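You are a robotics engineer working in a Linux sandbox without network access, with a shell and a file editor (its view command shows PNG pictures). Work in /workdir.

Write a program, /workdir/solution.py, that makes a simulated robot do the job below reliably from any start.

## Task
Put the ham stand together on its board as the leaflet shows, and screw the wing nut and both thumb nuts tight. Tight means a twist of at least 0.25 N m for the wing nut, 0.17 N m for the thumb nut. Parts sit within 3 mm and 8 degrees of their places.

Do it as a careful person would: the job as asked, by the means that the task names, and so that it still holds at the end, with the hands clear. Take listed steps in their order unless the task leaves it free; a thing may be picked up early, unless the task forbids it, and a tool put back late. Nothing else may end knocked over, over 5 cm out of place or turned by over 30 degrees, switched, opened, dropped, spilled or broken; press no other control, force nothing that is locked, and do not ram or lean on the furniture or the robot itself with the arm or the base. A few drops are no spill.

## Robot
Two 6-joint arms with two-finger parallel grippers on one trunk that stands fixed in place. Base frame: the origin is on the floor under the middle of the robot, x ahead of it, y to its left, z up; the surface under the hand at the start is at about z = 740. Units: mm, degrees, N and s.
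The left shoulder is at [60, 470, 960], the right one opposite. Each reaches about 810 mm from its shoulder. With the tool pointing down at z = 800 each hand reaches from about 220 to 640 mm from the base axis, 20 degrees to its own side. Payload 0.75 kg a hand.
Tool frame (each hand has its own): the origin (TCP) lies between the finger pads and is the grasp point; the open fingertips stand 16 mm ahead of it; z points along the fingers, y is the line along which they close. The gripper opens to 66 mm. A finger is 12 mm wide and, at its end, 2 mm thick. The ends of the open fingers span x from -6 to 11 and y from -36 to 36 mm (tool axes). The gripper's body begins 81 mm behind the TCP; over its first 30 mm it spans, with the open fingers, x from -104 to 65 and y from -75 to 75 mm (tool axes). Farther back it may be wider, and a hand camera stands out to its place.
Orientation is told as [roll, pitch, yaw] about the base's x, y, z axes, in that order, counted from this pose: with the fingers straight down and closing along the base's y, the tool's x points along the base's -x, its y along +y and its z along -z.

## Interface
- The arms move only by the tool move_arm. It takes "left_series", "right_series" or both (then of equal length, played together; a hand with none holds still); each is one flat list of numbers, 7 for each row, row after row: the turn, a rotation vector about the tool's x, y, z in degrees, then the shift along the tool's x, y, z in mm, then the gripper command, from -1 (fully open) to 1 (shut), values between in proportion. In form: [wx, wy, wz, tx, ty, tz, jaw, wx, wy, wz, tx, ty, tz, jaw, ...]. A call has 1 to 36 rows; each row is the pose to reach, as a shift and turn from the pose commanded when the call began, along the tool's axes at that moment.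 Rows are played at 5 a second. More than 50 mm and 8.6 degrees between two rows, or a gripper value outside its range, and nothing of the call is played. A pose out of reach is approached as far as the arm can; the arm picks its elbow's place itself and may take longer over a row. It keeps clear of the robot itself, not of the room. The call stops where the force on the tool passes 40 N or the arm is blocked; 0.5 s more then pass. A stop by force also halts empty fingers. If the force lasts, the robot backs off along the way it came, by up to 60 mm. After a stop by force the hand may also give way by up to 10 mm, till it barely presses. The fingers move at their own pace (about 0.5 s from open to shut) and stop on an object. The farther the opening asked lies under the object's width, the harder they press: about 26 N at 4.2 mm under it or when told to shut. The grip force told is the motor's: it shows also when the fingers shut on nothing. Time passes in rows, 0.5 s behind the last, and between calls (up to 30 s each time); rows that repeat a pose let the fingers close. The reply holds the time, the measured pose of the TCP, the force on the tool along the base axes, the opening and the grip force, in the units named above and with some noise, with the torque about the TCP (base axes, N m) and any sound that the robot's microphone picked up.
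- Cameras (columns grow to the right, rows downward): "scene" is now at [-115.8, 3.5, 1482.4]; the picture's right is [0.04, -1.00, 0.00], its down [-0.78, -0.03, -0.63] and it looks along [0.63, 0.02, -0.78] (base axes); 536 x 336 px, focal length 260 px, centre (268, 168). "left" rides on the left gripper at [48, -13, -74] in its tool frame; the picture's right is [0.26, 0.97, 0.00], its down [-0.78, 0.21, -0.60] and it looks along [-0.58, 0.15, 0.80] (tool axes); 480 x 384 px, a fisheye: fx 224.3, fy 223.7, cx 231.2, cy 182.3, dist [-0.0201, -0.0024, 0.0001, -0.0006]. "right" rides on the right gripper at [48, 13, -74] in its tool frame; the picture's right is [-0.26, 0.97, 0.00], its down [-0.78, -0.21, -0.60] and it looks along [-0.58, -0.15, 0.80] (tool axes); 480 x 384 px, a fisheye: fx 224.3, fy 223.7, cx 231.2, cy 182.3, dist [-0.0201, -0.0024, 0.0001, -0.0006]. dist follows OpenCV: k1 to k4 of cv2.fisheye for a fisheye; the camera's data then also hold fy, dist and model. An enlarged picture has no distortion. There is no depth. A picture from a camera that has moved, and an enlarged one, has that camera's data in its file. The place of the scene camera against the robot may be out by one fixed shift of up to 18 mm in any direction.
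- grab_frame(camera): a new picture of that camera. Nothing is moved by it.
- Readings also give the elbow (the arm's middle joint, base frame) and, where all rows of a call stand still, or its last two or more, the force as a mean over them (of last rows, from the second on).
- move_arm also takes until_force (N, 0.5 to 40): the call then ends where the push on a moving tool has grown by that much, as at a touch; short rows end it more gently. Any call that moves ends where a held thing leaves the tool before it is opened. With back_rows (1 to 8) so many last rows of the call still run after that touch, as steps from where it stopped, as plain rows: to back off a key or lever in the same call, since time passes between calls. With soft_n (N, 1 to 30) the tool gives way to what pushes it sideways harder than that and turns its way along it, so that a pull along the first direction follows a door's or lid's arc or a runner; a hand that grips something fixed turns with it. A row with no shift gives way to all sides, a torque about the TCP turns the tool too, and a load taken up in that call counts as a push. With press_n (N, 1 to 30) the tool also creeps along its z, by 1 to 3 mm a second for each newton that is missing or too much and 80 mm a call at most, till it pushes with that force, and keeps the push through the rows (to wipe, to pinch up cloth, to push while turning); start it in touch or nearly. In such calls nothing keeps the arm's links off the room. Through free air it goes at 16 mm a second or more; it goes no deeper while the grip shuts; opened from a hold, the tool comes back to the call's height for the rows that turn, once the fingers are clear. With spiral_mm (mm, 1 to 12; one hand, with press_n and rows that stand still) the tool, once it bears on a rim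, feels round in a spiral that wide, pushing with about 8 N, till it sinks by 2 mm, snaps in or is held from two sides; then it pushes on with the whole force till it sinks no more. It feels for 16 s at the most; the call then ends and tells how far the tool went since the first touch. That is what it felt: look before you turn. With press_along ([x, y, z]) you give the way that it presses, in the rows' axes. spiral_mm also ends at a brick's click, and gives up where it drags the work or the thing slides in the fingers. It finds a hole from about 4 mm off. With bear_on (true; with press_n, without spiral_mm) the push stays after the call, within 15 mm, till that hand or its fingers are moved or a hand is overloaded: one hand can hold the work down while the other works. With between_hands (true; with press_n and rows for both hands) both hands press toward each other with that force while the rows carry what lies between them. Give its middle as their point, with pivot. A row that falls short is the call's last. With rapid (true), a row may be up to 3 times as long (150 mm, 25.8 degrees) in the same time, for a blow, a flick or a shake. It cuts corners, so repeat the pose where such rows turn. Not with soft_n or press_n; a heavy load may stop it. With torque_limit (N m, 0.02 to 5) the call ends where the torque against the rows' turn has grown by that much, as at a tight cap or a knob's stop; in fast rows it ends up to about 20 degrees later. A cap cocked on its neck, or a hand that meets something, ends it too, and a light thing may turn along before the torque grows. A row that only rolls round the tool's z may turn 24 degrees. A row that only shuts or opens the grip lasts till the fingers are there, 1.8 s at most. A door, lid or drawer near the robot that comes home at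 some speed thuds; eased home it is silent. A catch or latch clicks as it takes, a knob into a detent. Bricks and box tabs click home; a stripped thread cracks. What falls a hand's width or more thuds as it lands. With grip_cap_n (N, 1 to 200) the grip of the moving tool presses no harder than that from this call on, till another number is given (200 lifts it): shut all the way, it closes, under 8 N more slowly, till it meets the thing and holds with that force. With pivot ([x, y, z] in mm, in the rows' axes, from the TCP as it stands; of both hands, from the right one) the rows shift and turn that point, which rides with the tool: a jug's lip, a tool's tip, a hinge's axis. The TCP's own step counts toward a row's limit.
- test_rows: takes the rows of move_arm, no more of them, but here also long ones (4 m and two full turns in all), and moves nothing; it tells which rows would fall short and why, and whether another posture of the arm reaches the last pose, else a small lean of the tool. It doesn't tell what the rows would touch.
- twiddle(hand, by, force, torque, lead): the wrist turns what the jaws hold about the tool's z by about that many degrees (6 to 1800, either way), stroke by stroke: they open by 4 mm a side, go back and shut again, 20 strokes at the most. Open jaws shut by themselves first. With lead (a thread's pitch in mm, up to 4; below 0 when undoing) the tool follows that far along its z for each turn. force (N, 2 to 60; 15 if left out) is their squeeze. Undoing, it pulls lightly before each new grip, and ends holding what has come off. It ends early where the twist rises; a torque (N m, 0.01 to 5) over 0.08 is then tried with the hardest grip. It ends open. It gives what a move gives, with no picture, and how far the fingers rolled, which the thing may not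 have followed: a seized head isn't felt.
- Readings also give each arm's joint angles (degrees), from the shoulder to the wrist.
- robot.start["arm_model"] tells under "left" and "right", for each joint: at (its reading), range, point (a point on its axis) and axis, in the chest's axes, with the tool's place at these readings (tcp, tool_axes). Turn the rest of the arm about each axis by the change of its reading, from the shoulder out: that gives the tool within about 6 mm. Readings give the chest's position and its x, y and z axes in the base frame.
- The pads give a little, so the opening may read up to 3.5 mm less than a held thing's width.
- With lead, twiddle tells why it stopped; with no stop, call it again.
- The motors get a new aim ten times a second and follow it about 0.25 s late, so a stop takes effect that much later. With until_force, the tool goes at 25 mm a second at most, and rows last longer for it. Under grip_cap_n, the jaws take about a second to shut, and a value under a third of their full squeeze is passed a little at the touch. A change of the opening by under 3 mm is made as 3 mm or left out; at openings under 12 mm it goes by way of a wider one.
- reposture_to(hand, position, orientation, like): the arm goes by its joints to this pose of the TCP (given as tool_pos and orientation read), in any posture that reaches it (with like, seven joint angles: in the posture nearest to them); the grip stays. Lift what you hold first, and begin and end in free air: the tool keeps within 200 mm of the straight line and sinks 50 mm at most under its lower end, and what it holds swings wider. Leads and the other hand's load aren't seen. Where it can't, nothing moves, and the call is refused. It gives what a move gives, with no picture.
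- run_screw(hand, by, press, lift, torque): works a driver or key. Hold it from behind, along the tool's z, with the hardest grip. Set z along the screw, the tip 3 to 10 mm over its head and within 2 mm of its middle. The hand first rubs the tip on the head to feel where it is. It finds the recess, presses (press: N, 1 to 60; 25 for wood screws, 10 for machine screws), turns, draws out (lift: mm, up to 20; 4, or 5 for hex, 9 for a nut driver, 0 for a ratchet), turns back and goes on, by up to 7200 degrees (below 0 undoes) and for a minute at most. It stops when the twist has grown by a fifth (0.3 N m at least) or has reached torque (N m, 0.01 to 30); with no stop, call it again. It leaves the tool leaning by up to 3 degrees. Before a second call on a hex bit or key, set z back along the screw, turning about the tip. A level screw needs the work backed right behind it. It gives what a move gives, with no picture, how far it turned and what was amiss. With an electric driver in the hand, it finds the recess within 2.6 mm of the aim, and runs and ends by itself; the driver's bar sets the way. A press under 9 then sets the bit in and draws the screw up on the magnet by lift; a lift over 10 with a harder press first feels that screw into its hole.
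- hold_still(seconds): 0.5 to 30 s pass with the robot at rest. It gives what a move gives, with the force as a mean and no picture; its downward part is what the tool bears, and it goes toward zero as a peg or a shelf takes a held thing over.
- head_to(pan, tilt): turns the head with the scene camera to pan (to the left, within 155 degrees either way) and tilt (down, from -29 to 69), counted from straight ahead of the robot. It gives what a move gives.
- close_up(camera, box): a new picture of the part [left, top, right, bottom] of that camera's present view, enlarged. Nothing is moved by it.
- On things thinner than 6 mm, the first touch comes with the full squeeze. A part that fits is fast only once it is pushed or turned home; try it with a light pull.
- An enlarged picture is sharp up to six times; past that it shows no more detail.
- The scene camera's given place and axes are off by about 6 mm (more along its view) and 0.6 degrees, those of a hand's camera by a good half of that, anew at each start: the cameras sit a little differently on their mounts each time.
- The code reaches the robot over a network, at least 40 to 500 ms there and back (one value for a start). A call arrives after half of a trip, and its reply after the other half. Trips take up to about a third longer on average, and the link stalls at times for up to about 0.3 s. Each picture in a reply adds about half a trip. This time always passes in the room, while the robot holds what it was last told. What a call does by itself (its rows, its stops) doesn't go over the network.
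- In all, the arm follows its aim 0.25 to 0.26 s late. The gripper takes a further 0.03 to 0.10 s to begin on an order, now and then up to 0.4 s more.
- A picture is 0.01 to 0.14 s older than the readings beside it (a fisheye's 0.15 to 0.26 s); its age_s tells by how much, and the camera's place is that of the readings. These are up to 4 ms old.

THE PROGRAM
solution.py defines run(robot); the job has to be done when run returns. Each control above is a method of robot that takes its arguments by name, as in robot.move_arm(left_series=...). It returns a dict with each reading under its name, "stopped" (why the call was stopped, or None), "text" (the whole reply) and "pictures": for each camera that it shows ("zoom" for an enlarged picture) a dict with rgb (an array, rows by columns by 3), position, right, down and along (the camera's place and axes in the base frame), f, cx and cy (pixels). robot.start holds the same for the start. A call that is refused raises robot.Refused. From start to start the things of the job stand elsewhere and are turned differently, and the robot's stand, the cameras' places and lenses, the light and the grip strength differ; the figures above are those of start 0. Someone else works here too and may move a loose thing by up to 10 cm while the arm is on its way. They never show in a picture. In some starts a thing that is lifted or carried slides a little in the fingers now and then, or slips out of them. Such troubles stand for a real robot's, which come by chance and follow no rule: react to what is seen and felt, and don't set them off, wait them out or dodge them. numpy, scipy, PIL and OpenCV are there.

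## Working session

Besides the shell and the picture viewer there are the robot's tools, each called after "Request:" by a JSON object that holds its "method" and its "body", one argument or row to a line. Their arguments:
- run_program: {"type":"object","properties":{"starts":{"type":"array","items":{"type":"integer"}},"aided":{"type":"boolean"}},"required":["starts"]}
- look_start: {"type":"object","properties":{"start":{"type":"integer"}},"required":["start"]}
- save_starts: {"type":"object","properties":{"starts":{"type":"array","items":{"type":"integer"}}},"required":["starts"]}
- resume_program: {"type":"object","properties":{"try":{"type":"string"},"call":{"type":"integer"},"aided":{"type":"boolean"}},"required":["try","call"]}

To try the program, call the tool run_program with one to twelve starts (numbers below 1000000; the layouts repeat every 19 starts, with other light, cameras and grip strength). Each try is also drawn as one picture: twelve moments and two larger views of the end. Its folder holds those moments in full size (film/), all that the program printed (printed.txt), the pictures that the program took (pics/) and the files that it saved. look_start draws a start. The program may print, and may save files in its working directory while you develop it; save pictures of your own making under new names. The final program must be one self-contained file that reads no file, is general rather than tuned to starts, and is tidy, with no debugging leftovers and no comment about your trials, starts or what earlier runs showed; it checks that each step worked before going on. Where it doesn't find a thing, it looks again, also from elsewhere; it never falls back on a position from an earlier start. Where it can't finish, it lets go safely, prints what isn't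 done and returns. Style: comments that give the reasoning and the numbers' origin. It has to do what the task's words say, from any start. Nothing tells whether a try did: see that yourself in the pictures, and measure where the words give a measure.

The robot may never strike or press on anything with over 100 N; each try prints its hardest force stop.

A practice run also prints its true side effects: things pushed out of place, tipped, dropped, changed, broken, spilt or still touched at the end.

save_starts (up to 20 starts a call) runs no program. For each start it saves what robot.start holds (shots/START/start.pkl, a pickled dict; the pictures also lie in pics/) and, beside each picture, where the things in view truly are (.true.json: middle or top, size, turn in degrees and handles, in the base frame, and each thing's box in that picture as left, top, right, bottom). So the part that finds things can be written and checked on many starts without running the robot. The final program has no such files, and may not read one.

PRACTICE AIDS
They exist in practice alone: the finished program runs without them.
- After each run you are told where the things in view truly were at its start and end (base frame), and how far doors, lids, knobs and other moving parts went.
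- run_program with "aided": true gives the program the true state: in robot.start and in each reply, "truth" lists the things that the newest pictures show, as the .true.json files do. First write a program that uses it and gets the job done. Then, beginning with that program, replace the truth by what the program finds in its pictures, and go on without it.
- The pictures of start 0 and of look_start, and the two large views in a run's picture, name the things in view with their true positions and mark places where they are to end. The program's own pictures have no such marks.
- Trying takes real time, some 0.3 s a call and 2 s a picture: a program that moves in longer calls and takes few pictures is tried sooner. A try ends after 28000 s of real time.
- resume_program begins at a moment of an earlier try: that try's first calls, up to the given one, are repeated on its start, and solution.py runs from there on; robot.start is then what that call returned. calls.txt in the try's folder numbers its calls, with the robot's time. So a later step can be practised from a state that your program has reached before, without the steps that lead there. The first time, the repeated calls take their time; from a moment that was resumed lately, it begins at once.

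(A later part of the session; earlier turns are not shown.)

```bash
cd /workdir; cat dev/c_vision.py
```

```text
# ---------------------------------------------------------------------------
# Belief: one Gaussian over small corrections to all poses (a Kalman filter).
# Cameras, arms and parts are all off by more than the holes allow; what counts
# is their relative pose, which the shared covariance keeps exact.
# ---------------------------------------------------------------------------
class Belief:
    def __init__(self):
        self.cov = np.zeros((0, 0))
        self.members = []

    def enrol(self, member, sigma):
        first = len(self.cov)
        self.cov = np.pad(self.cov, (0, len(sigma)))
        member.belief, member.at = self, np.arange(first, len(self.cov))
        self.cov[member.at, member.at] = np.square(sigma)
        self.members.append(member)

    def save(self):
        return [m.value for m in self.members], self.cov.copy()

    def restore(self, saved, change=None):
        self.cov = saved[1].copy()
        for member, value in zip(self.members, saved[0]):
            member.value = value
            if change is not None:
                member.nudge(change[member.at])

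    def fade(self, at, keep, sigma):
        """These states keep only a share of what was known and gain fresh doubt."""
        scale = np.ones(len(self.cov))
        scale[at] = keep
        self.cov *= np.outer(scale, scale)
        self.cov[at, at] += np.square(sigma)

    def measure(self, rows, misses, sigma):
        """A linear measurement: rows @ correction should equal misses."""
        gain = self.cov @ rows.T @ np.linalg.inv(rows @ self.cov @ rows.T + np.diag(np.square(sigma)))
        self.restore(self.save(), gain @ misses)
        self.cov = self.cov - gain @ rows @ self.cov


class Frame:
    """A pose in the belief, given in its parent's axes (no parent: the base)."""

    def __init__(self, belief, value, sigma, parent=None):
        self.value, self.parent = value, parent
        belief.enrol(self, sigma)

    def nudge(self, d):
        self.value = self.value @ pose(d[:3], rot(d[3:]))

    @property
    def T(self):
        return self.parent.T @ self.value if self.parent else self.value

    def jacobian(self):
        """The frame's small motion in the base frame for each state."""
        J = self.parent.jacobian() if self.parent else np.zeros((6, len(self.belief.cov)))
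        J[:, self.at] += adjoint(self.T)
        return J

    def loosen(self, sigma):
        self.belief.fade(self.at, 1.0, sigma)

    def put(self, T, sigma, parent=None):
        """Forget the old pose: the frame is about at T in this parent."""
        self.value, self.parent = T, parent
        self.belief.fade(self.at, 0.0, sigma)

    def turn(self, yaw):
        """Turn the frame's own axes about z."""
        self.value = self.value @ flat(yaw=yaw)
        A = np.eye(len(self.belief.cov))
        A[np.ix_(self.at, self.at)] = adjoint(flat(yaw=-yaw))
        self.belief.cov = A @ self.belief.cov @ A.T

    def ride(self, parent):
        """Stay where it is, but go with another parent from now on."""
        T, J = self.T, self.jacobian()
        self.value, self.parent = (inv(parent.T) @ T if parent else T), parent
        A = np.eye(len(self.belief.cov))
        A[self.at] = adjoint(inv(T)) @ (J - parent.jacobian() if parent else J)
        self.belief.cov = A @ self.belief.cov @ A.T


# ---------------------------------------------------------------------------
# Pictures, and fitting the shapes' edges to them
# ---------------------------------------------------------------------------
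BINS = 8            # edge directions told apart in the coarse search
HALF_EDGE = 0.035   # brightness step per pixel, relative, that counts as half an edge


def camera_pose(picture):
    R = np.c_[picture["right"], picture["down"], picture["along"]]
    return pose(picture["position"], Rotation.from_matrix(R).as_matrix())


class View:
    """A picture with its lens and the Frame of the camera that took it."""

    def __init__(self, picture, camera):
        self.camera = camera
        self.f = np.array([picture["f"], picture.get("fy", picture["f"])])
        self.centre = np.array([picture["cx"], picture["cy"]]) - 0.5
        self.fisheye = picture["dist"] if picture.get("model") == "fisheye" else None
        self.rgb = cv2.GaussianBlur(picture["rgb"].astype(np.float32), (0, 0), 0.8)
        self.size = np.array(self.rgb.shape[1::-1])
        self.responses = {}

    def pixels(self, points):
        """Points in the camera's axes to columns and rows."""
        xy, z = points[..., :2], points[..., 2:]
        if self.fisheye is None:
            return self.centre + self.f * xy / np.maximum(z, 1.0)
        r = norm(xy)[..., None] + 1e-9
        angle = np.minimum(np.arctan2(r, z), 1.5)
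        bent = angle * (1 + sum(k * angle ** (2 * i + 2) for i, k in enumerate(self.fisheye)))
        return self.centre + self.f * bent * xy / r

    def project(self, points):
        return self.pixels(carry(inv(self.camera.T), points))

    def contains(self, uv, margin=4):
        inside = ((uv > margin) & (uv < self.size - 1 - margin)).all(-1)
        if self.fisheye is not None:    # the lens's circle ends at about one radian
            inside &= norm((uv - self.centre) / self.f) < 0.98
        return inside

    def colour(self, uv):
        grid = uv.reshape(len(uv), -1, 2).astype(np.float32)
        found = cv2.remap(self.rgb, grid, None, cv2.INTER_LINEAR, borderMode=cv2.BORDER_REPLICATE)
        return found.reshape(*uv.shape[:-1], 3)

    def response(self, reach):
        """For each direction, how well an edge shows within reach pixels, 0 to 1."""
        if 0 not in self.responses:
            gx, gy = (cv2.Sobel(self.rgb, cv2.CV_32F, *d, scale=1 / 8) for d in ((1, 0), (0, 1)))
            xx, yy, xy = (cv2.blur((a * b).sum(2), (3, 3)) for a, b in ((gx, gx), (gy, gy), (gx, gy)))
            step = np.sqrt(np.hypot(xx - yy, 2 * xy)) / (self.rgb.mean(2) + 25)
            angle = 0.5 * np.arctan2(2 * xy, xx - yy)
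            self.responses[0] = np.array([
                step ** 2 / (step ** 2 + (1.5 * HALF_EDGE) ** 2) * np.cos(angle - np.float32(b * np.pi / BINS)) ** 8
                for b in range(BINS)])
        if reach not in self.responses:
            disc = cv2.getStructuringElement(cv2.MORPH_ELLIPSE, (2 * reach + 1,) * 2)
            self.responses[reach] = np.array([
                cv2.blur(cv2.dilate(r, disc), (reach | 1,) * 2) for r in self.responses[0]])
        return self.responses[reach]

    def score(self, uv, normals, reach):
        """The edge response under points (..., n, 2), for each point."""
        bins = np.round(np.arctan2(normals[:, 1], normals[:, 0]) * BINS / np.pi).astype(int) % BINS
        u, v = np.moveaxis(np.clip(np.round(uv), 0, self.size - 1).astype(int), -1, 0)
        return self.response(reach)[bins, v, u]

    def crossings(self, uv, normals, reach):
        """Edges met along each normal: their offsets and their strengths, 0 to 1."""
        t = np.arange(-reach - 2, reach + 3)
        along = normals[:, None, ::-1] * (1, -1)
        line = uv[:, None] + t[:, None] * normals[:, None]
        profile = sum(self.colour(line + s * along) for s in (-1.5, 0, 1.5)) / 3
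        slope = norm(profile[:, 2:] - profile[:, :-2]) / 2
        a, b, c = slope[:, :-2], slope[:, 1:-1], slope[:, 2:]
        peak = (b > a) & (b >= c)
        offset = t[2:-2] + np.where(peak, 0.5 * (a - c) / np.minimum(a - 2 * b + c, -1e-6), 0)
        step = b / (profile[:, 2:-2].mean(2) + 25)
        return offset, peak * step ** 3 / (step ** 3 + HALF_EDGE ** 3)


class Sighting:
    """The edge points of one thing that one view should show."""

    def __init__(self, view, thing, blockers):
        self.view, self.thing = view, thing
        eye = view.camera.T[:3, 3]
        own_eye = carry(inv(thing.T), eye)
        per_mm = view.f[0] / norm(own_eye - np.vstack(thing.shape.corners).mean(0))
        points, tangents, slack = thing.shape.edges(own_eye, max(0.7, 6 / per_mm))
        shown = np.flatnonzero(view.contains(view.project(carry(thing.T, points))))
        for other in blockers:
            to_other = inv(other.T)
            grown = -0.25 if other is thing else other.veil
            shown = shown[~other.shape.hides(carry(to_other, eye), carry(to_other @ thing.T, points[shown]), grown)]
        self.points, self.tangents = points[shown], tangents[shown]
        self.noise = np.hypot(0.4, slack[shown] * per_mm)
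        self.support = 0.0

    def linearise(self):
        """Pixels, edge normals, and how the pixels go with the states."""
        T, camera = self.thing.T, self.view.camera.T
        world = carry(T, self.points)
        seen = carry(inv(camera), world)
        self.uv = self.view.pixels(seen)
        by_shift = np.stack([(self.view.pixels(seen + 0.01 * axis) - self.uv) / 0.01 for axis in camera[:3, :3]], 2)
        along = np.einsum("nij,nj->ni", by_shift, self.tangents @ T[:3, :3].T)
        self.normals = along[:, ::-1] * (1, -1) / (norm(along)[:, None] + 1e-9)
        self.by_twist = np.concatenate([by_shift, np.cross(world[:, None], by_shift)], 2)
        self.twist = self.thing.jacobian() - self.view.camera.jacobian()


def search_edges(belief, sightings, beam=12):
    """Coarse to fine, try corrections along the belief's most doubtful directions.

    Returns the best correction and how many pixels it may still be off."""
    scale = np.sqrt(np.diag(belief.cov)) + 1e-12
    values, vectors = np.linalg.eigh(belief.cov / np.outer(scale, scale))
    root = scale[:, None] * vectors * np.sqrt(np.maximum(values, 0))
    some = [slice(None, None, max(1, len(s.uv) // 120)) for s in sightings]
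    flows = [s.by_twist[k] @ (s.twist @ root) for s, k in zip(sightings, some)]
    stack = np.concatenate(flows).reshape(-1, len(root))
    _, size, modes = np.linalg.svd(stack, full_matrices=False)
    size = size[:5] / np.sqrt(len(stack) / 2)       # pixels per standard deviation
    count = max(1, int((size > 1.0).sum()))
    size, modes = size[:count], modes[:count]
    flows = [(f @ modes.T).astype(np.float32) for f in flows]

    def axes(reach, limit):
        steps = [np.arange(-n, n + 1) for n in np.minimum(np.round(3.3 * size / (1.5 * reach)), limit)]
        return [s * 1.5 * reach / px for s, px in zip(steps, size)]

    reach = 2
    while np.prod([len(a) for a in axes(reach, 99)]) > 8000:
        reach *= 2
    tried = np.array(list(itertools.product(*axes(reach, 99))), np.float32)
    while True:
        total = sum(s.view.score(s.uv[k] + np.tensordot(tried, f, (1, 2)), s.normals[k], reach).sum(1)
                    for s, k, f in zip(sightings, some, flows))
        merit = total / (len(stack) / 2) - 0.003 * (tried ** 2).sum(1)
        tried = tried[np.argsort(-merit)[:beam]]
        if reach == 1:
            return root @ modes.T @ tried[0]
        reach //= 2
        around = np.array(list(itertools.product(*axes(reach, 1))), np.float32)
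        tried = np.unique((tried[:, None] + around).reshape(-1, count).round(4), axis=0)


def fit_edges(belief, views, things, blockers):
    """Update the belief from the views. Returns the sightings, each with its
    support: the share of its edge points at which the picture shows an edge."""
    def sight():
        found = [Sighting(v, t, blockers) for v in views for t in things]
        found = [s for s in found if len(s.points) >= 8]
        for s in found:
            s.linearise()
        return found

    prior, sightings = belief.save(), sight()
    if not sightings:
        return []
    change = search_edges(belief, sightings)
    eye, posterior = np.eye(len(change)), prior[1]
    for k, blur in enumerate((4, 3, 2.2, 1.6, 1.2, 0.9, 0.6, 0.5, 0.5)):
        belief.restore(prior, change)
        if k in (0, 4):
            sightings = sight()
        information, pull = 0 * eye, 0 * change
        for s in sightings:
            s.linearise()
            width = np.hypot(s.noise, blur)[:, None]
            offset, strength = s.view.crossings(s.uv, s.normals, int(min(14, 3 * width.max())))
            match = strength * np.exp(-0.5 * (offset / width) ** 2)
            total = match.sum(1) + 1e-9
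            miss = (match * offset).sum(1) / total
            # Neighbouring points share their errors, so many count no more than 40.
            weight = total / (total + 0.3) / width[:, 0] ** 2 * min(1.0, 40 / len(miss))
            rows = np.einsum("ni,nij->nj", s.normals, s.by_twist)
            information += s.twist.T @ (rows.T * weight) @ rows @ s.twist
            pull += s.twist.T @ (rows.T @ (weight * miss))
            s.matched = np.minimum(1.0, 1.5 * match.max(1))
            s.support = s.matched.mean()
        posterior = np.linalg.solve(eye + prior[1] @ information, prior[1])
        change = posterior @ (pull + information @ change)
    belief.restore(prior, change)
    belief.cov = (posterior + posterior.T) / 2
    return sightings
```

```bash
cd /workdir; cat dev/d_table.py dev/e_hand.py
```

```text
# ---------------------------------------------------------------------------
# The things on the table, and finding them
# ---------------------------------------------------------------------------
TABLE_AREA = (190, 700), (-660, 700)    # x and y: what the two hands can reach of it


class Thing(Frame):
    veil = -0.25    # its solids hide just what they cover

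    def __init__(self, belief, kind):
        super().__init__(belief, flat(), np.zeros(6))
        self.kind, self.shape, self.name = kind, kind.shape, kind.name
        self.found = False

    @property
    def middle(self):
        return carry(self.T, UP * min(self.kind.height, 60) / 2)


class Body:
    """Something that only hides or is in the way."""

    def __init__(self, T, shape, veil=0.0):
        self.T, self.shape, self.veil = T, shape, veil


def stitch(whole, tiles):
    """One large picture from enlarged ones, each brought to the exposure of the whole view."""
    def mapping(p, f, cx, cy):
        k = f / p["f"]
        return np.array([[k, 0, cx - 0.5 - k * (p["cx"] - 0.5)], [0, k, cy - 0.5 - k * (p["cy"] - 0.5)]])

    f = min(p["f"] for p in tiles)
    first = np.min([-np.array([p["cx"], p["cy"]]) * f / p["f"] for p in tiles], axis=0)
    last = np.max([(p["rgb"].shape[1::-1] - np.array([p["cx"], p["cy"]])) * f / p["f"] for p in tiles], axis=0)
    size = (last - first).astype(int)
    rgb = np.zeros((size[1], size[0], 3), np.float32)
    for p in tiles:
        same = cv2.warpAffine(whole["rgb"], mapping(whole, p["f"], p["cx"], p["cy"]), p["rgb"].shape[1::-1],
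                              borderMode=cv2.BORDER_REPLICATE)
        matched = (p["rgb"] * same.mean((0, 1)) / p["rgb"].mean((0, 1))).astype(np.float32)
        cv2.warpAffine(matched, mapping(p, f, *-first), tuple(size), rgb, cv2.INTER_LINEAR, cv2.BORDER_TRANSPARENT)
    return dict(tiles[0], rgb=rgb, f=f, cx=-first[0], cy=-first[1])


def table_grid(step):
    (x0, x1), (y0, y1) = TABLE_AREA
    x, y = np.mgrid[x0:x1:step, y0:y1:step]
    return np.dstack([x, y, np.full(x.shape, TABLE_Z)])


class Table:
    def __init__(self, belief):
        self.belief = belief
        self.board, *self.trays = (Thing(belief, kind) for kind in (BOARD, TRAY, TRAY))
        self.upright, self.arm, self.dish, self.cradle, self.yoke, self.bar, self.wing_nut, *self.nuts = (
            Thing(belief, kind)
            for kind in (UPRIGHT, ARM, DISH, CRADLE, YOKE, BAR, WING_NUT, THUMB_NUT, THUMB_NUT))
        # Large things first: what they cover and hide is then known for the small ones.
        self.bare, self.clutter, self.edge = None, [], TABLE_AREA[0][0]
        self.things = [m for m in belief.members if isinstance(m, Thing)]

    @property
    def known(self):
        return [t for t in self.things if t.found]

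    def ground(self, points):
        """The height of what there is to stand on at these places."""
        z = np.full(len(points), TABLE_Z)
        for thing, half, top in [(t, (116, 96), TRAY_FLOOR) for t in self.trays] + [(self.board, (220, 75), BOARD_TOP)]:
            if thing.found:
                z[(abs(carry(inv(thing.T), points)[:, :2]) < half).all(1)] = TABLE_Z + top
        return z

    def tints(self, view):
        """Brightness, redness and yellowness of each pixel against the table's, as
        logarithms. Light and colour cast cancel out of them."""
        points = table_grid(12).reshape(-1, 3)
        uv = view.project(points[self.ground(points) == TABLE_Z])
        samples = view.colour(uv[view.contains(uv)]) + 5
        wood = samples[samples[:, 0] / samples[:, 2] > 1.4]     # the trays and the floor are greyer
        wood = wood if len(wood) > 20 else samples
        ratio = np.log((view.rgb + 5) / np.median(wood[wood[:, 0] >= np.median(wood[:, 0]) * 0.7], axis=0))
        return np.dstack([ratio.mean(2), ratio[..., 0] - ratio[..., 1], ratio[..., 1] - ratio[..., 2]])

    @staticmethod
    def covered(view, things):
        """The pixels that these things cover."""
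        mask = np.zeros(view.size[::-1], np.uint8)
        for thing in things:
            for corners in thing.shape.corners:
                uv = view.project(carry(thing.T, corners))
                cv2.fillConvexPoly(mask, cv2.convexHull(np.clip(uv, -2000, 4000).round().astype(np.int32)), 1)
        return mask > 0

    def beside_rim(self, points, within):
        near = np.zeros(len(points), bool)
        for tray in self.trays:
            if tray.found:
                near |= abs((abs(carry(inv(tray.T), points)[:, :2]) - (117, 97)).max(1)) < within
        return near

    def candidates(self, view, thing, likeness, step, count=6):
        """Poses at which both the colour and the outline of the thing show."""
        kind, eye = thing.kind, view.camera.T[:3, 3]
        places = table_grid(step).reshape(-1, 3)
        places[:, 2] = self.ground(places) + (HOLDER[2, 3] - TRAY_FLOOR) * (kind is YOKE)
        uv = view.project(places + UP * kind.probes[:, 2].mean())
        keep = view.contains(uv)
        if kind in (TRAY, BOARD):
            keep &= places[:, 2] == TABLE_Z
        if kind.radius < 25:    # a small thing is all edges: plain places can be left out
            keep &= sample(cv2.blur(view.response(0).max(0), (15, 15)), uv) > 0.12
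        for other in self.known:
            keep &= other.shape.distance(carry(inv(other.T), places + 7 * UP)) > 0
        places = places[keep]
        stances = [(flat(yaw=yaw), places) for yaw in np.arange(0, kind.period + 1e-6, step / kind.radius)]
        if kind.radius < 25:    # and it may lean on a tray's rim
            leaning = places[self.beside_rim(places, kind.radius + 3)]
            stances += [(flat(yaw=yaw) @ pose(3 * UP, rot((0, 25 * DEG, 0))), leaning) for yaw in np.arange(24) * 15 * DEG]
        results = []
        for turn, places in stances:
            colour = sample(likeness, view.project(places[:, None] + carry(turn, kind.probes))).mean(1)
            likely = np.flatnonzero(colour > 0.25)
            bands = places[likely, 1] // 250    # within a band the same edges face the camera
            for band in np.unique(bands):
                some = likely[bands == band]
                own_eye = carry(inv(turn), eye - places[some].mean(0))
                points, tangents, _ = kind.shape.edges(own_eye, kind.radius / 8)
                shown = ~kind.shape.hides(own_eye, points, -0.25)
                points, tangents = carry(turn, points[shown]), tangents[shown] @ turn[:3, :3].T
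                typical = places[some].mean(0) + points
                along = view.project(typical + tangents) - view.project(typical)
                reach = int(np.clip(0.6 * step * np.median(norm(along)), 1, 10))
                outline = view.score(view.project(places[some, None] + points), along[:, ::-1] * (1, -1), reach)
                merit = outline.mean(1) * (1 + colour[some])
                results += [(merit[k], shifted(turn, places[some[k]])) for k in np.argsort(-merit)[:12]]
        chosen, ends = [], kind.radius * np.array([(1, 0, 0), (0, 0, 1)])
        for _, T in sorted(results, key=lambda r: -r[0]):
            if len(chosen) < count and all(norm(carry(T, ends) - carry(U, ends)).max() > 2.5 * step for U in chosen):
                chosen.append(T)
        return chosen

    def suppose(self, view, thing, T, step):
        """Let the thing be where the view shows the pose T, give or take a step."""
        askew = thing.kind.radius < 50 and self.beside_rim(T[None, :3, 3], thing.kind.radius + 3)[0]
        turn = step / thing.kind.radius / DEG * bool(thing.kind.period)
        thing.put(T, spread(40, 1.5, 5, turn) if askew else spread(40, 0.4, 0.2, turn))
        across = np.linalg.svd([T[:3, 3] - view.camera.T[:3, 3]])[2][1:]
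        twist = thing.jacobian() - view.camera.jacobian()
        self.belief.measure(np.c_[across, np.cross(T[:3, 3], across)] @ twist, np.zeros(2), [0.7 * step] * 2)

    def find(self, view, thing, tints, blockers=()):
        """Search the whole view for a thing; True if it shows there."""
        thing.found, kind = False, thing.kind
        others = self.known + list(blockers)
        likeness = np.exp(-0.5 * (((tints - kind.tint) / kind.tint_spread) ** 2).sum(2)).astype(np.float32)
        standing = [t for t in others if t not in self.trays and t is not self.board]
        likeness[self.covered(view, standing)] = 0.25
        step = np.clip(kind.radius / 10, 2.5, 12.0)
        before, best = self.belief.save(), (0.0, None)
        for T in self.candidates(view, thing, likeness, step):
            self.suppose(view, thing, T, step)
            for seen in fit_edges(self.belief, [view], [thing], others + [thing]):
                colour = sample(likeness, view.project(carry(thing.T, kind.probes))).mean()
                shown = len(seen.points) / len(Sighting(view, thing, [thing]).points)
                quality = seen.support * min(1.0, 0.6 + 0.8 * colour) * min(1.0, 0.6 + 0.6 * shown)
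                best = max(best, (quality, self.belief.save()), key=lambda b: b[0])
                DEBUG.append((thing.name, round(quality, 2), round(seen.support, 2), round(float(colour), 2), round(shown, 2), thing.T[:3, 3].round()))  # DEV
            self.belief.restore(before)
        if best[0] > 0.55:
            self.belief.restore(best[1])
            thing.found = True
        return thing.found

    def map_ground(self, view, tints):
        """Where the table is bare, where its near edge is, and what else stands on it."""
        grid = table_grid(5)
        uv = view.project(grid)
        light, red, yellow = np.moveaxis(sample(cv2.blur(tints, (3, 3)), uv), -1, 0)
        wood = (light > -0.55) & (abs(red) < 0.08) & (abs(yellow) < 0.12) & view.contains(uv)
        self.bare = cv2.distanceTransform(np.pad(wood, 1).astype(np.uint8), cv2.DIST_L2, 5)[1:-1, 1:-1] * 5
        middle = abs(grid[0, :, 1]) < 150
        self.edge = grid[int(np.median((wood & (light > -0.3))[:, middle].argmax(0))), 0, 0] + 2
        # The leaflet and other pale things behind the work: a wall rises from where each
        # meets the table. Its height can't be seen, so the leaflet's is taken.
        pale = (yellow < -0.13) & (light > -0.9) & ~sample(self.covered(view, self.known), uv)
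        pale = cv2.morphologyEx(pale.astype(np.uint8), cv2.MORPH_OPEN, np.ones((5, 5), np.uint8)) > 0
        pale &= np.cumsum(wood, axis=0) > 8     # with table before it, unlike the floor beside
        wall = Shape()
        for first in range(0, grid.shape[1], 8):
            rows = np.flatnonzero(pale[:, first:first + 8].any(1))
            if len(rows):
                x, y, _ = grid[rows[0], first]
                wall.box((x - 8, x + 150), (y - 10, y + 45), (TABLE_Z, TABLE_Z + 270))
        self.clutter = [Body(np.eye(4), wall)] if wall.solids else []

    def free_places(self, room):
        """Places on the bare table or a tray's floor with so much level room about them."""
        places = table_grid(5)[::3, ::3].reshape(-1, 3)
        places[:, 2] = self.ground(places)
        on_table = (places[:, 2] == TABLE_Z) & (self.bare[::3, ::3].ravel() > room)
        on_tray = (places[:, 2] == TABLE_Z + TRAY_FLOOR) & ~self.beside_rim(places, room + 3)
        return places[on_table | on_tray]

    def is_level(self, points):
        """Whether the ground under all these points is of one height, off the rims and the edge."""
        return np.ptp(self.ground(points)) == 0 and not self.beside_rim(points, 8).any() and points[:, 0].min() > self.edge + 10


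def sample(image, uv):
    u, v = np.moveaxis(np.clip(np.round(uv), 0, np.array(image.shape[1::-1]) - 1).astype(int), -1, 0)
    return image[v, u]


# ---------------------------------------------------------------------------
# The arms. Link lengths and limits are those of robot.start["arm_model"].
# ---------------------------------------------------------------------------
AXES = np.array([(0, 0, 1), (0, 1, 0), (0, 1, 0), (1, 0, 0), (0, 1, 0), (1, 0, 0)], float)
LINKS = np.array([(0, 0, 0), (0, 0, 0), (59.55, 0, 300), (200, 0, 0), (100, 0, 0), (104.7, 0, 0)])
FLANGE_TO_TCP = pose((95.05, 0, 0), rot((0, 90 * DEG, 0)))
UPPER_ARM, FOREARM, WRIST_TO_TCP = norm(LINKS[2]), 300.0, 199.75
# Kept off the stops, off the stretched elbow (-79) and off the straight wrist (0).
LOWEST, HIGHEST = np.radians([(-120, -95, -62, -150, 12, -170), (120, 64, 82, 150, 120, 170)])
DOWN = np.diag([-1.0, 1.0, -1.0])   # the tool's axes at orientation [0, 0, 0]
FULL_OPENING, FINGERTIP = 66.0, 16.0
# Measured by moving each joint to and fro: it stops short of its aim by FRICTION
# and hangs beyond it by SAG.
FRICTION = np.radians([0.32, 0.7, 0.42, 0.3, 0.3, 0.45])
SAG = np.radians([0.0, 0.35, 0.1, 0.0, 0.1, 0.0])


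def chain(shoulder, q):
    """The frames of the six links, then the tool's."""
    frames = [pose(shoulder)]
    for axis, link, angle in zip(AXES, LINKS, q):
        frames.append(frames[-1] @ pose(link, rot(axis * angle)))
    return frames[1:] + [frames[-1] @ FLANGE_TO_TCP]


def joint_angles(shoulder, T):
    """The joint angles for a tool pose, elbow up. Out of reach gives the stretched arm."""
    wrist = T[:3, 3] - WRIST_TO_TCP * T[:3, 2] - shoulder
    d, offset = norm(wrist), np.arctan2(LINKS[2, 0], LINKS[2, 2])
    at_shoulder = np.arccos(np.clip((UPPER_ARM ** 2 + d ** 2 - FOREARM ** 2) / (2 * UPPER_ARM * d), -1, 1))
    at_elbow = np.arccos(np.clip((UPPER_ARM ** 2 + FOREARM ** 2 - d ** 2) / (2 * UPPER_ARM * FOREARM), -1, 1))
    q0 = np.arctan2(wrist[1], wrist[0])
    q1 = np.pi / 2 - np.arctan2(wrist[2], norm(wrist[:2])) - at_shoulder - offset
    q2 = np.pi / 2 + offset - at_elbow
    M = (rot(UP * q0) @ rot((0, q1 + q2, 0))).T @ T[:3, :3] @ FLANGE_TO_TCP[:3, :3].T
    return np.array([q0, q1, q2, np.arctan2(M[1, 0], -M[2, 0]), np.arccos(np.clip(M[0, 0], -1, 1)),
                     np.arctan2(M[0, 1], M[0, 2])])


def joint_margin(q):
    return min((q - LOWEST).min(), (HIGHEST - q).min())


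def between(A, B, share):
    return pose(A[:3, 3] + share * (B[:3, 3] - A[:3, 3]), A[:3, :3] @ rot(share * rotvec(inv(A) @ B)))


def gap(A, B):
    """Distance in mm and angle in degrees between two poses."""
    return norm(A[:3, 3] - B[:3, 3]), norm(rotvec(inv(A) @ B)) / DEG


def finger_corners(opening, side, depths):
    """A finger is a wedge; these slopes were fitted to its outline in the hand's camera."""
    return [(k * (5.1 + 0.21 * d), side * (opening / 2 + y), FINGERTIP - d)
            for d in depths for k in (-1, 1) for y in (0, 1.3 + 0.48 * d)]


# The gripper's body as boxes in the tool's axes: rail, hand camera, bracket, motor.
GRIPPER_BOXES = (((-34, 34), (-75, 75), (-120, -81)), ((34, 62), (-26, 26), (-125, -62)),
                 ((-104, -34), (-28, 28), (-150, -81)), ((-30, 30), (-30, 30), (-200, -120)))


def gripper_shape(opening):
    s = Shape()
    for side in (-1, 1):
        s.solid(finger_corners(opening, side, (0, 55)))
        s.box((-18, 18), side * (opening / 2 + np.array([0, 28])), (-81, FINGERTIP - 55))
    for box in GRIPPER_BOXES[:1] + GRIPPER_BOXES[2:]:
        s.box(*box)
    return s


class Stopped(Exception):
    """A move ended early: the arm met something, or lost what it held."""


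class Hand:
    """An arm as a frame of the belief. Its states are the errors of its joint readings:
    a fixed offset, a give under its own weight, and a rest that changes as it moves."""
    OFFSET = np.radians([0.7, 0.9, 0.9, 2.0, 2.0, 3.5])
    GIVE = np.radians([0.4, 0.4])
    REST = np.radians([0.1, 0.1, 0.12, 0.25, 0.25, 0.3])

    def __init__(self, robot, belief, side):
        self.robot, self.side, self.sign = robot, side, 1 if side == "left" else -1
        start = robot.start
        self.shoulder = np.add(start["chest position"], start["arm_model"][side]["point"][1])
        self.value, self.q = np.zeros(14), None
        belief.enrol(self, np.r_[self.OFFSET, self.GIVE, self.REST])
        self.read(start)
        self.aim, self.way = self.reading, np.zeros(6)
        self.opening, self.held = FULL_OPENING, None
        self.mount = inv(self.reading) @ camera_pose(start["pictures"][side])
        self.camera = Frame(belief, self.mount, spread(2.5, 2.5, 0.35, 0.35), parent=self)
        self.lens = View(start["pictures"][side], self.camera)

    def nudge(self, d):
        self.value = self.value + d

    def error_basis(self, q):
        """How the joints' errors follow from the states; the give goes with each lever."""
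        fore = np.cos(q[1] + q[2])
        levers = np.zeros((6, 2))
        levers[1, 0], levers[2, 1] = 0.6 * fore + 0.8 * np.sin(q[1] + 0.2), fore
        return np.c_[np.eye(6), levers, np.eye(6)]

    @property
    def true_q(self):
        return self.q + self.error_basis(self.q) @ self.value

    @property
    def T(self):
        key = (self.q.tobytes(), self.value.tobytes())
        if key != self.known_pose[0]:
            self.known_pose = key, chain(self.shoulder, self.true_q)[-1]
        return self.known_pose[1]

    known_pose = (None, None)

    def jacobian(self):
        frames = chain(self.shoulder, self.true_q)
        turns = np.array([F[:3, :3] @ axis for F, axis in zip(frames, AXES)])
        twists = np.c_[np.cross([F[:3, 3] for F in frames[:6]], turns), turns].T
        J = np.zeros((6, len(self.belief.cov)))
        J[:, self.at] = twists @ self.error_basis(self.q)
        return J

    def joints_for(self, T):
        """What the joints will read when the tool truly is at T."""
        q = joint_angles(self.shoulder, T)
        return q - self.error_basis(q) @ self.value

    def read(self, reply):
        turn = Rotation.from_euler("xyz", reply[self.side + "_orientation"], degrees=True).as_matrix()
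        self.width = reply[self.side + "_grip_width"]
        self.take_reading(pose(reply[self.side + "_tool_pos"], turn @ DOWN))

    def take_reading(self, T):
        q = joint_angles(self.shoulder, T)
        if self.q is not None:      # the rest is new after a move of some 30 degrees
            keep = np.exp(-(abs(q - self.q) + 0.3 * abs(q - self.q).max()) / (30 * DEG))
            self.belief.fade(self.at[8:], keep, self.REST * np.sqrt(1 - keep ** 2))
            self.value = np.r_[self.value[:8], self.value[8:] * keep]
        self.reading, self.q = T, q

    def bodies(self):
        """What of this arm may hide things from a camera."""
        frames, forearm = chain(self.shoulder, self.true_q), Shape()
        forearm.box((-30, 320), (-32, 32), (-32, 32))
        return [Body(self.T, gripper_shape(self.width), 1.5), Body(frames[2], forearm, 5.0)]

    # --- Motion. The robot doesn't tell its aim, so it is tracked here. ---
    def aims_along(self, path):
        """Aims that lead each joint by its friction, in the way that it moves."""
        aims, last = [], self.q
        for q in path:
            moving = abs(q - last) > 0.1 * DEG
            self.way, last = np.where(moving, np.sign(q - last), self.way), np.where(moving, q, last)
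            aims.append(chain(self.shoulder, q + self.way * FRICTION - SAG)[-1])
        return aims

    def rows_through(self, aims, pace):
        """Fill in rows so that none is longer than pace mm or pace / 5 degrees."""
        rows, last = [], self.aim
        for aim in aims:
            mm, degrees = gap(last, aim)
            n = int(max(mm / pace, degrees / min(8.0, 1 + pace / 5))) + 1
            rows += [between(last, aim, (k + 1) / n) for k in range(n)]
            last = aim
        return rows

    def series(self, rows):
        jaw = 1 - 2 * self.opening / FULL_OPENING
        steps = [inv(self.aim) @ row for row in rows]
        return [float(x) for D in steps for x in (*rotvec(D) / DEG, *D[:3, 3], jaw)]

    def anchor(self, slack=0.0):
        """At rest in free air the aim leads the reading by the friction: let the tracked aim
        agree with that. Whatever a move fell short by is thus made up for in the next."""
        lead = wrap(joint_angles(self.shoulder, self.aim) - self.q) + SAG
        expected = self.way * FRICTION
        lead = expected + np.clip(lead - expected, -slack * FRICTION, slack * FRICTION)
        self.aim = chain(self.shoulder, self.q + lead - SAG)[-1]

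    def play(self, aims, pace=30.0, **options):
        return play_together({self: aims}, pace, **options)

    def grip(self, opening):
        self.opening = float(np.clip(opening, 0, FULL_OPENING))
        self.play([self.aim] * 2)

    def joint_line(self, start, goal, step=2.0):
        n = int(abs(goal - start).max() / (step * DEG)) + 1
        return [start + (goal - start) * (k + 1) / n for k in range(n)]

    def line(self, start, goal, step):
        n = int(max(gap(start, goal)[0] / step, gap(start, goal)[1] / 5)) + 1
        return [self.joints_for(between(start, goal, (k + 1) / n)) for k in range(n)]

    def glide(self, goal, pace=15.0, start=None, **options):
        """Move the tool along a straight line."""
        path = self.line(self.T if start is None else start, goal, 0.9 * pace)
        return self.play(self.aims_along(path), pace, **options)

    def arrive(self, goal, rise=0.0, tolerance=0.6, tries=4):
        """Come down to a pose exactly, from rise mm above it.

        Friction leaves a plain move some millimetres off, but the same approach repeats to
        half a millimetre if every joint comes from the same side. So the joints are wound
        back, the approach is rehearsed, and what it missed by is added to the next."""
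        top, target = shifted(goal, UP * rise), self.joints_for(goal)
        way = np.where(self.joints_for(shifted(goal, UP * -1)) >= target, 1.0, -1.0)
        for _ in range(tries):
            over = self.joints_for(top)
            path = self.line(self.T, top, 12)[:-1] if gap(self.T, top)[0] > 12 else []
            path += [over - way * WIND_BACK * share for share in (1, 1, 0.6, 0.3, 0.1, 0)]
            aims = self.aims_along(path + (self.line(top, goal, 6) if rise else []))
            self.play(aims + aims[-1:], 20.0)
            self.anchor()
            miss = self.miss(goal)
            note("arrive", self.side, (self.T[:3, 3] - goal[:3, 3]).round(1), round(gap(self.T, goal)[1], 2), level=2)  # DEV
            if miss < tolerance:
                break
        return miss

    def miss(self, goal):
        """How far the fingertips, or the underside of what they hold, are off their place."""
        point = self.held.value[:3, 3] if self.held else UP * FINGERTIP
        return norm((carry(self.T, point) - carry(goal, point)) * (1, 1, 0.6)) + 0.2 * gap(self.T, goal)[1]


WIND_BACK = np.radians([0.6, 1.0, 0.8, 1.2, 1.2, 1.5])


def play_together(aims, pace, **options):
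    """Play the hands' aims, in as many calls as it takes. Returns the last reply."""
    rows = {hand: hand.rows_through(poses, pace) for hand, poses in aims.items()}
    count = max(map(len, rows.values()))
    rows = {hand: r + r[-1:] * (count - len(r)) for hand, r in rows.items()}
    done = 0
    while done < count:
        n = 1   # a call has 36 rows at most, and its turns must stay under a half turn
        while n < min(36, count - done) and all(gap(h.aim, r[done + n])[1] < 165 for h, r in rows.items()):
            n += 1
        series = {hand.side + "_series": hand.series(r[done:done + n]) for hand, r in rows.items()}
        reply = next(iter(aims)).robot.move_arm(**series, **options)
        done += n
        for hand, r in rows.items():
            hand.read(reply)
            hand.aim = r[done - 1]
            if reply["stopped"]:
                hand.way = np.zeros(6)
                hand.anchor()
        if reply["stopped"]:
            raise Stopped(reply["stopped"])
    return reply
```

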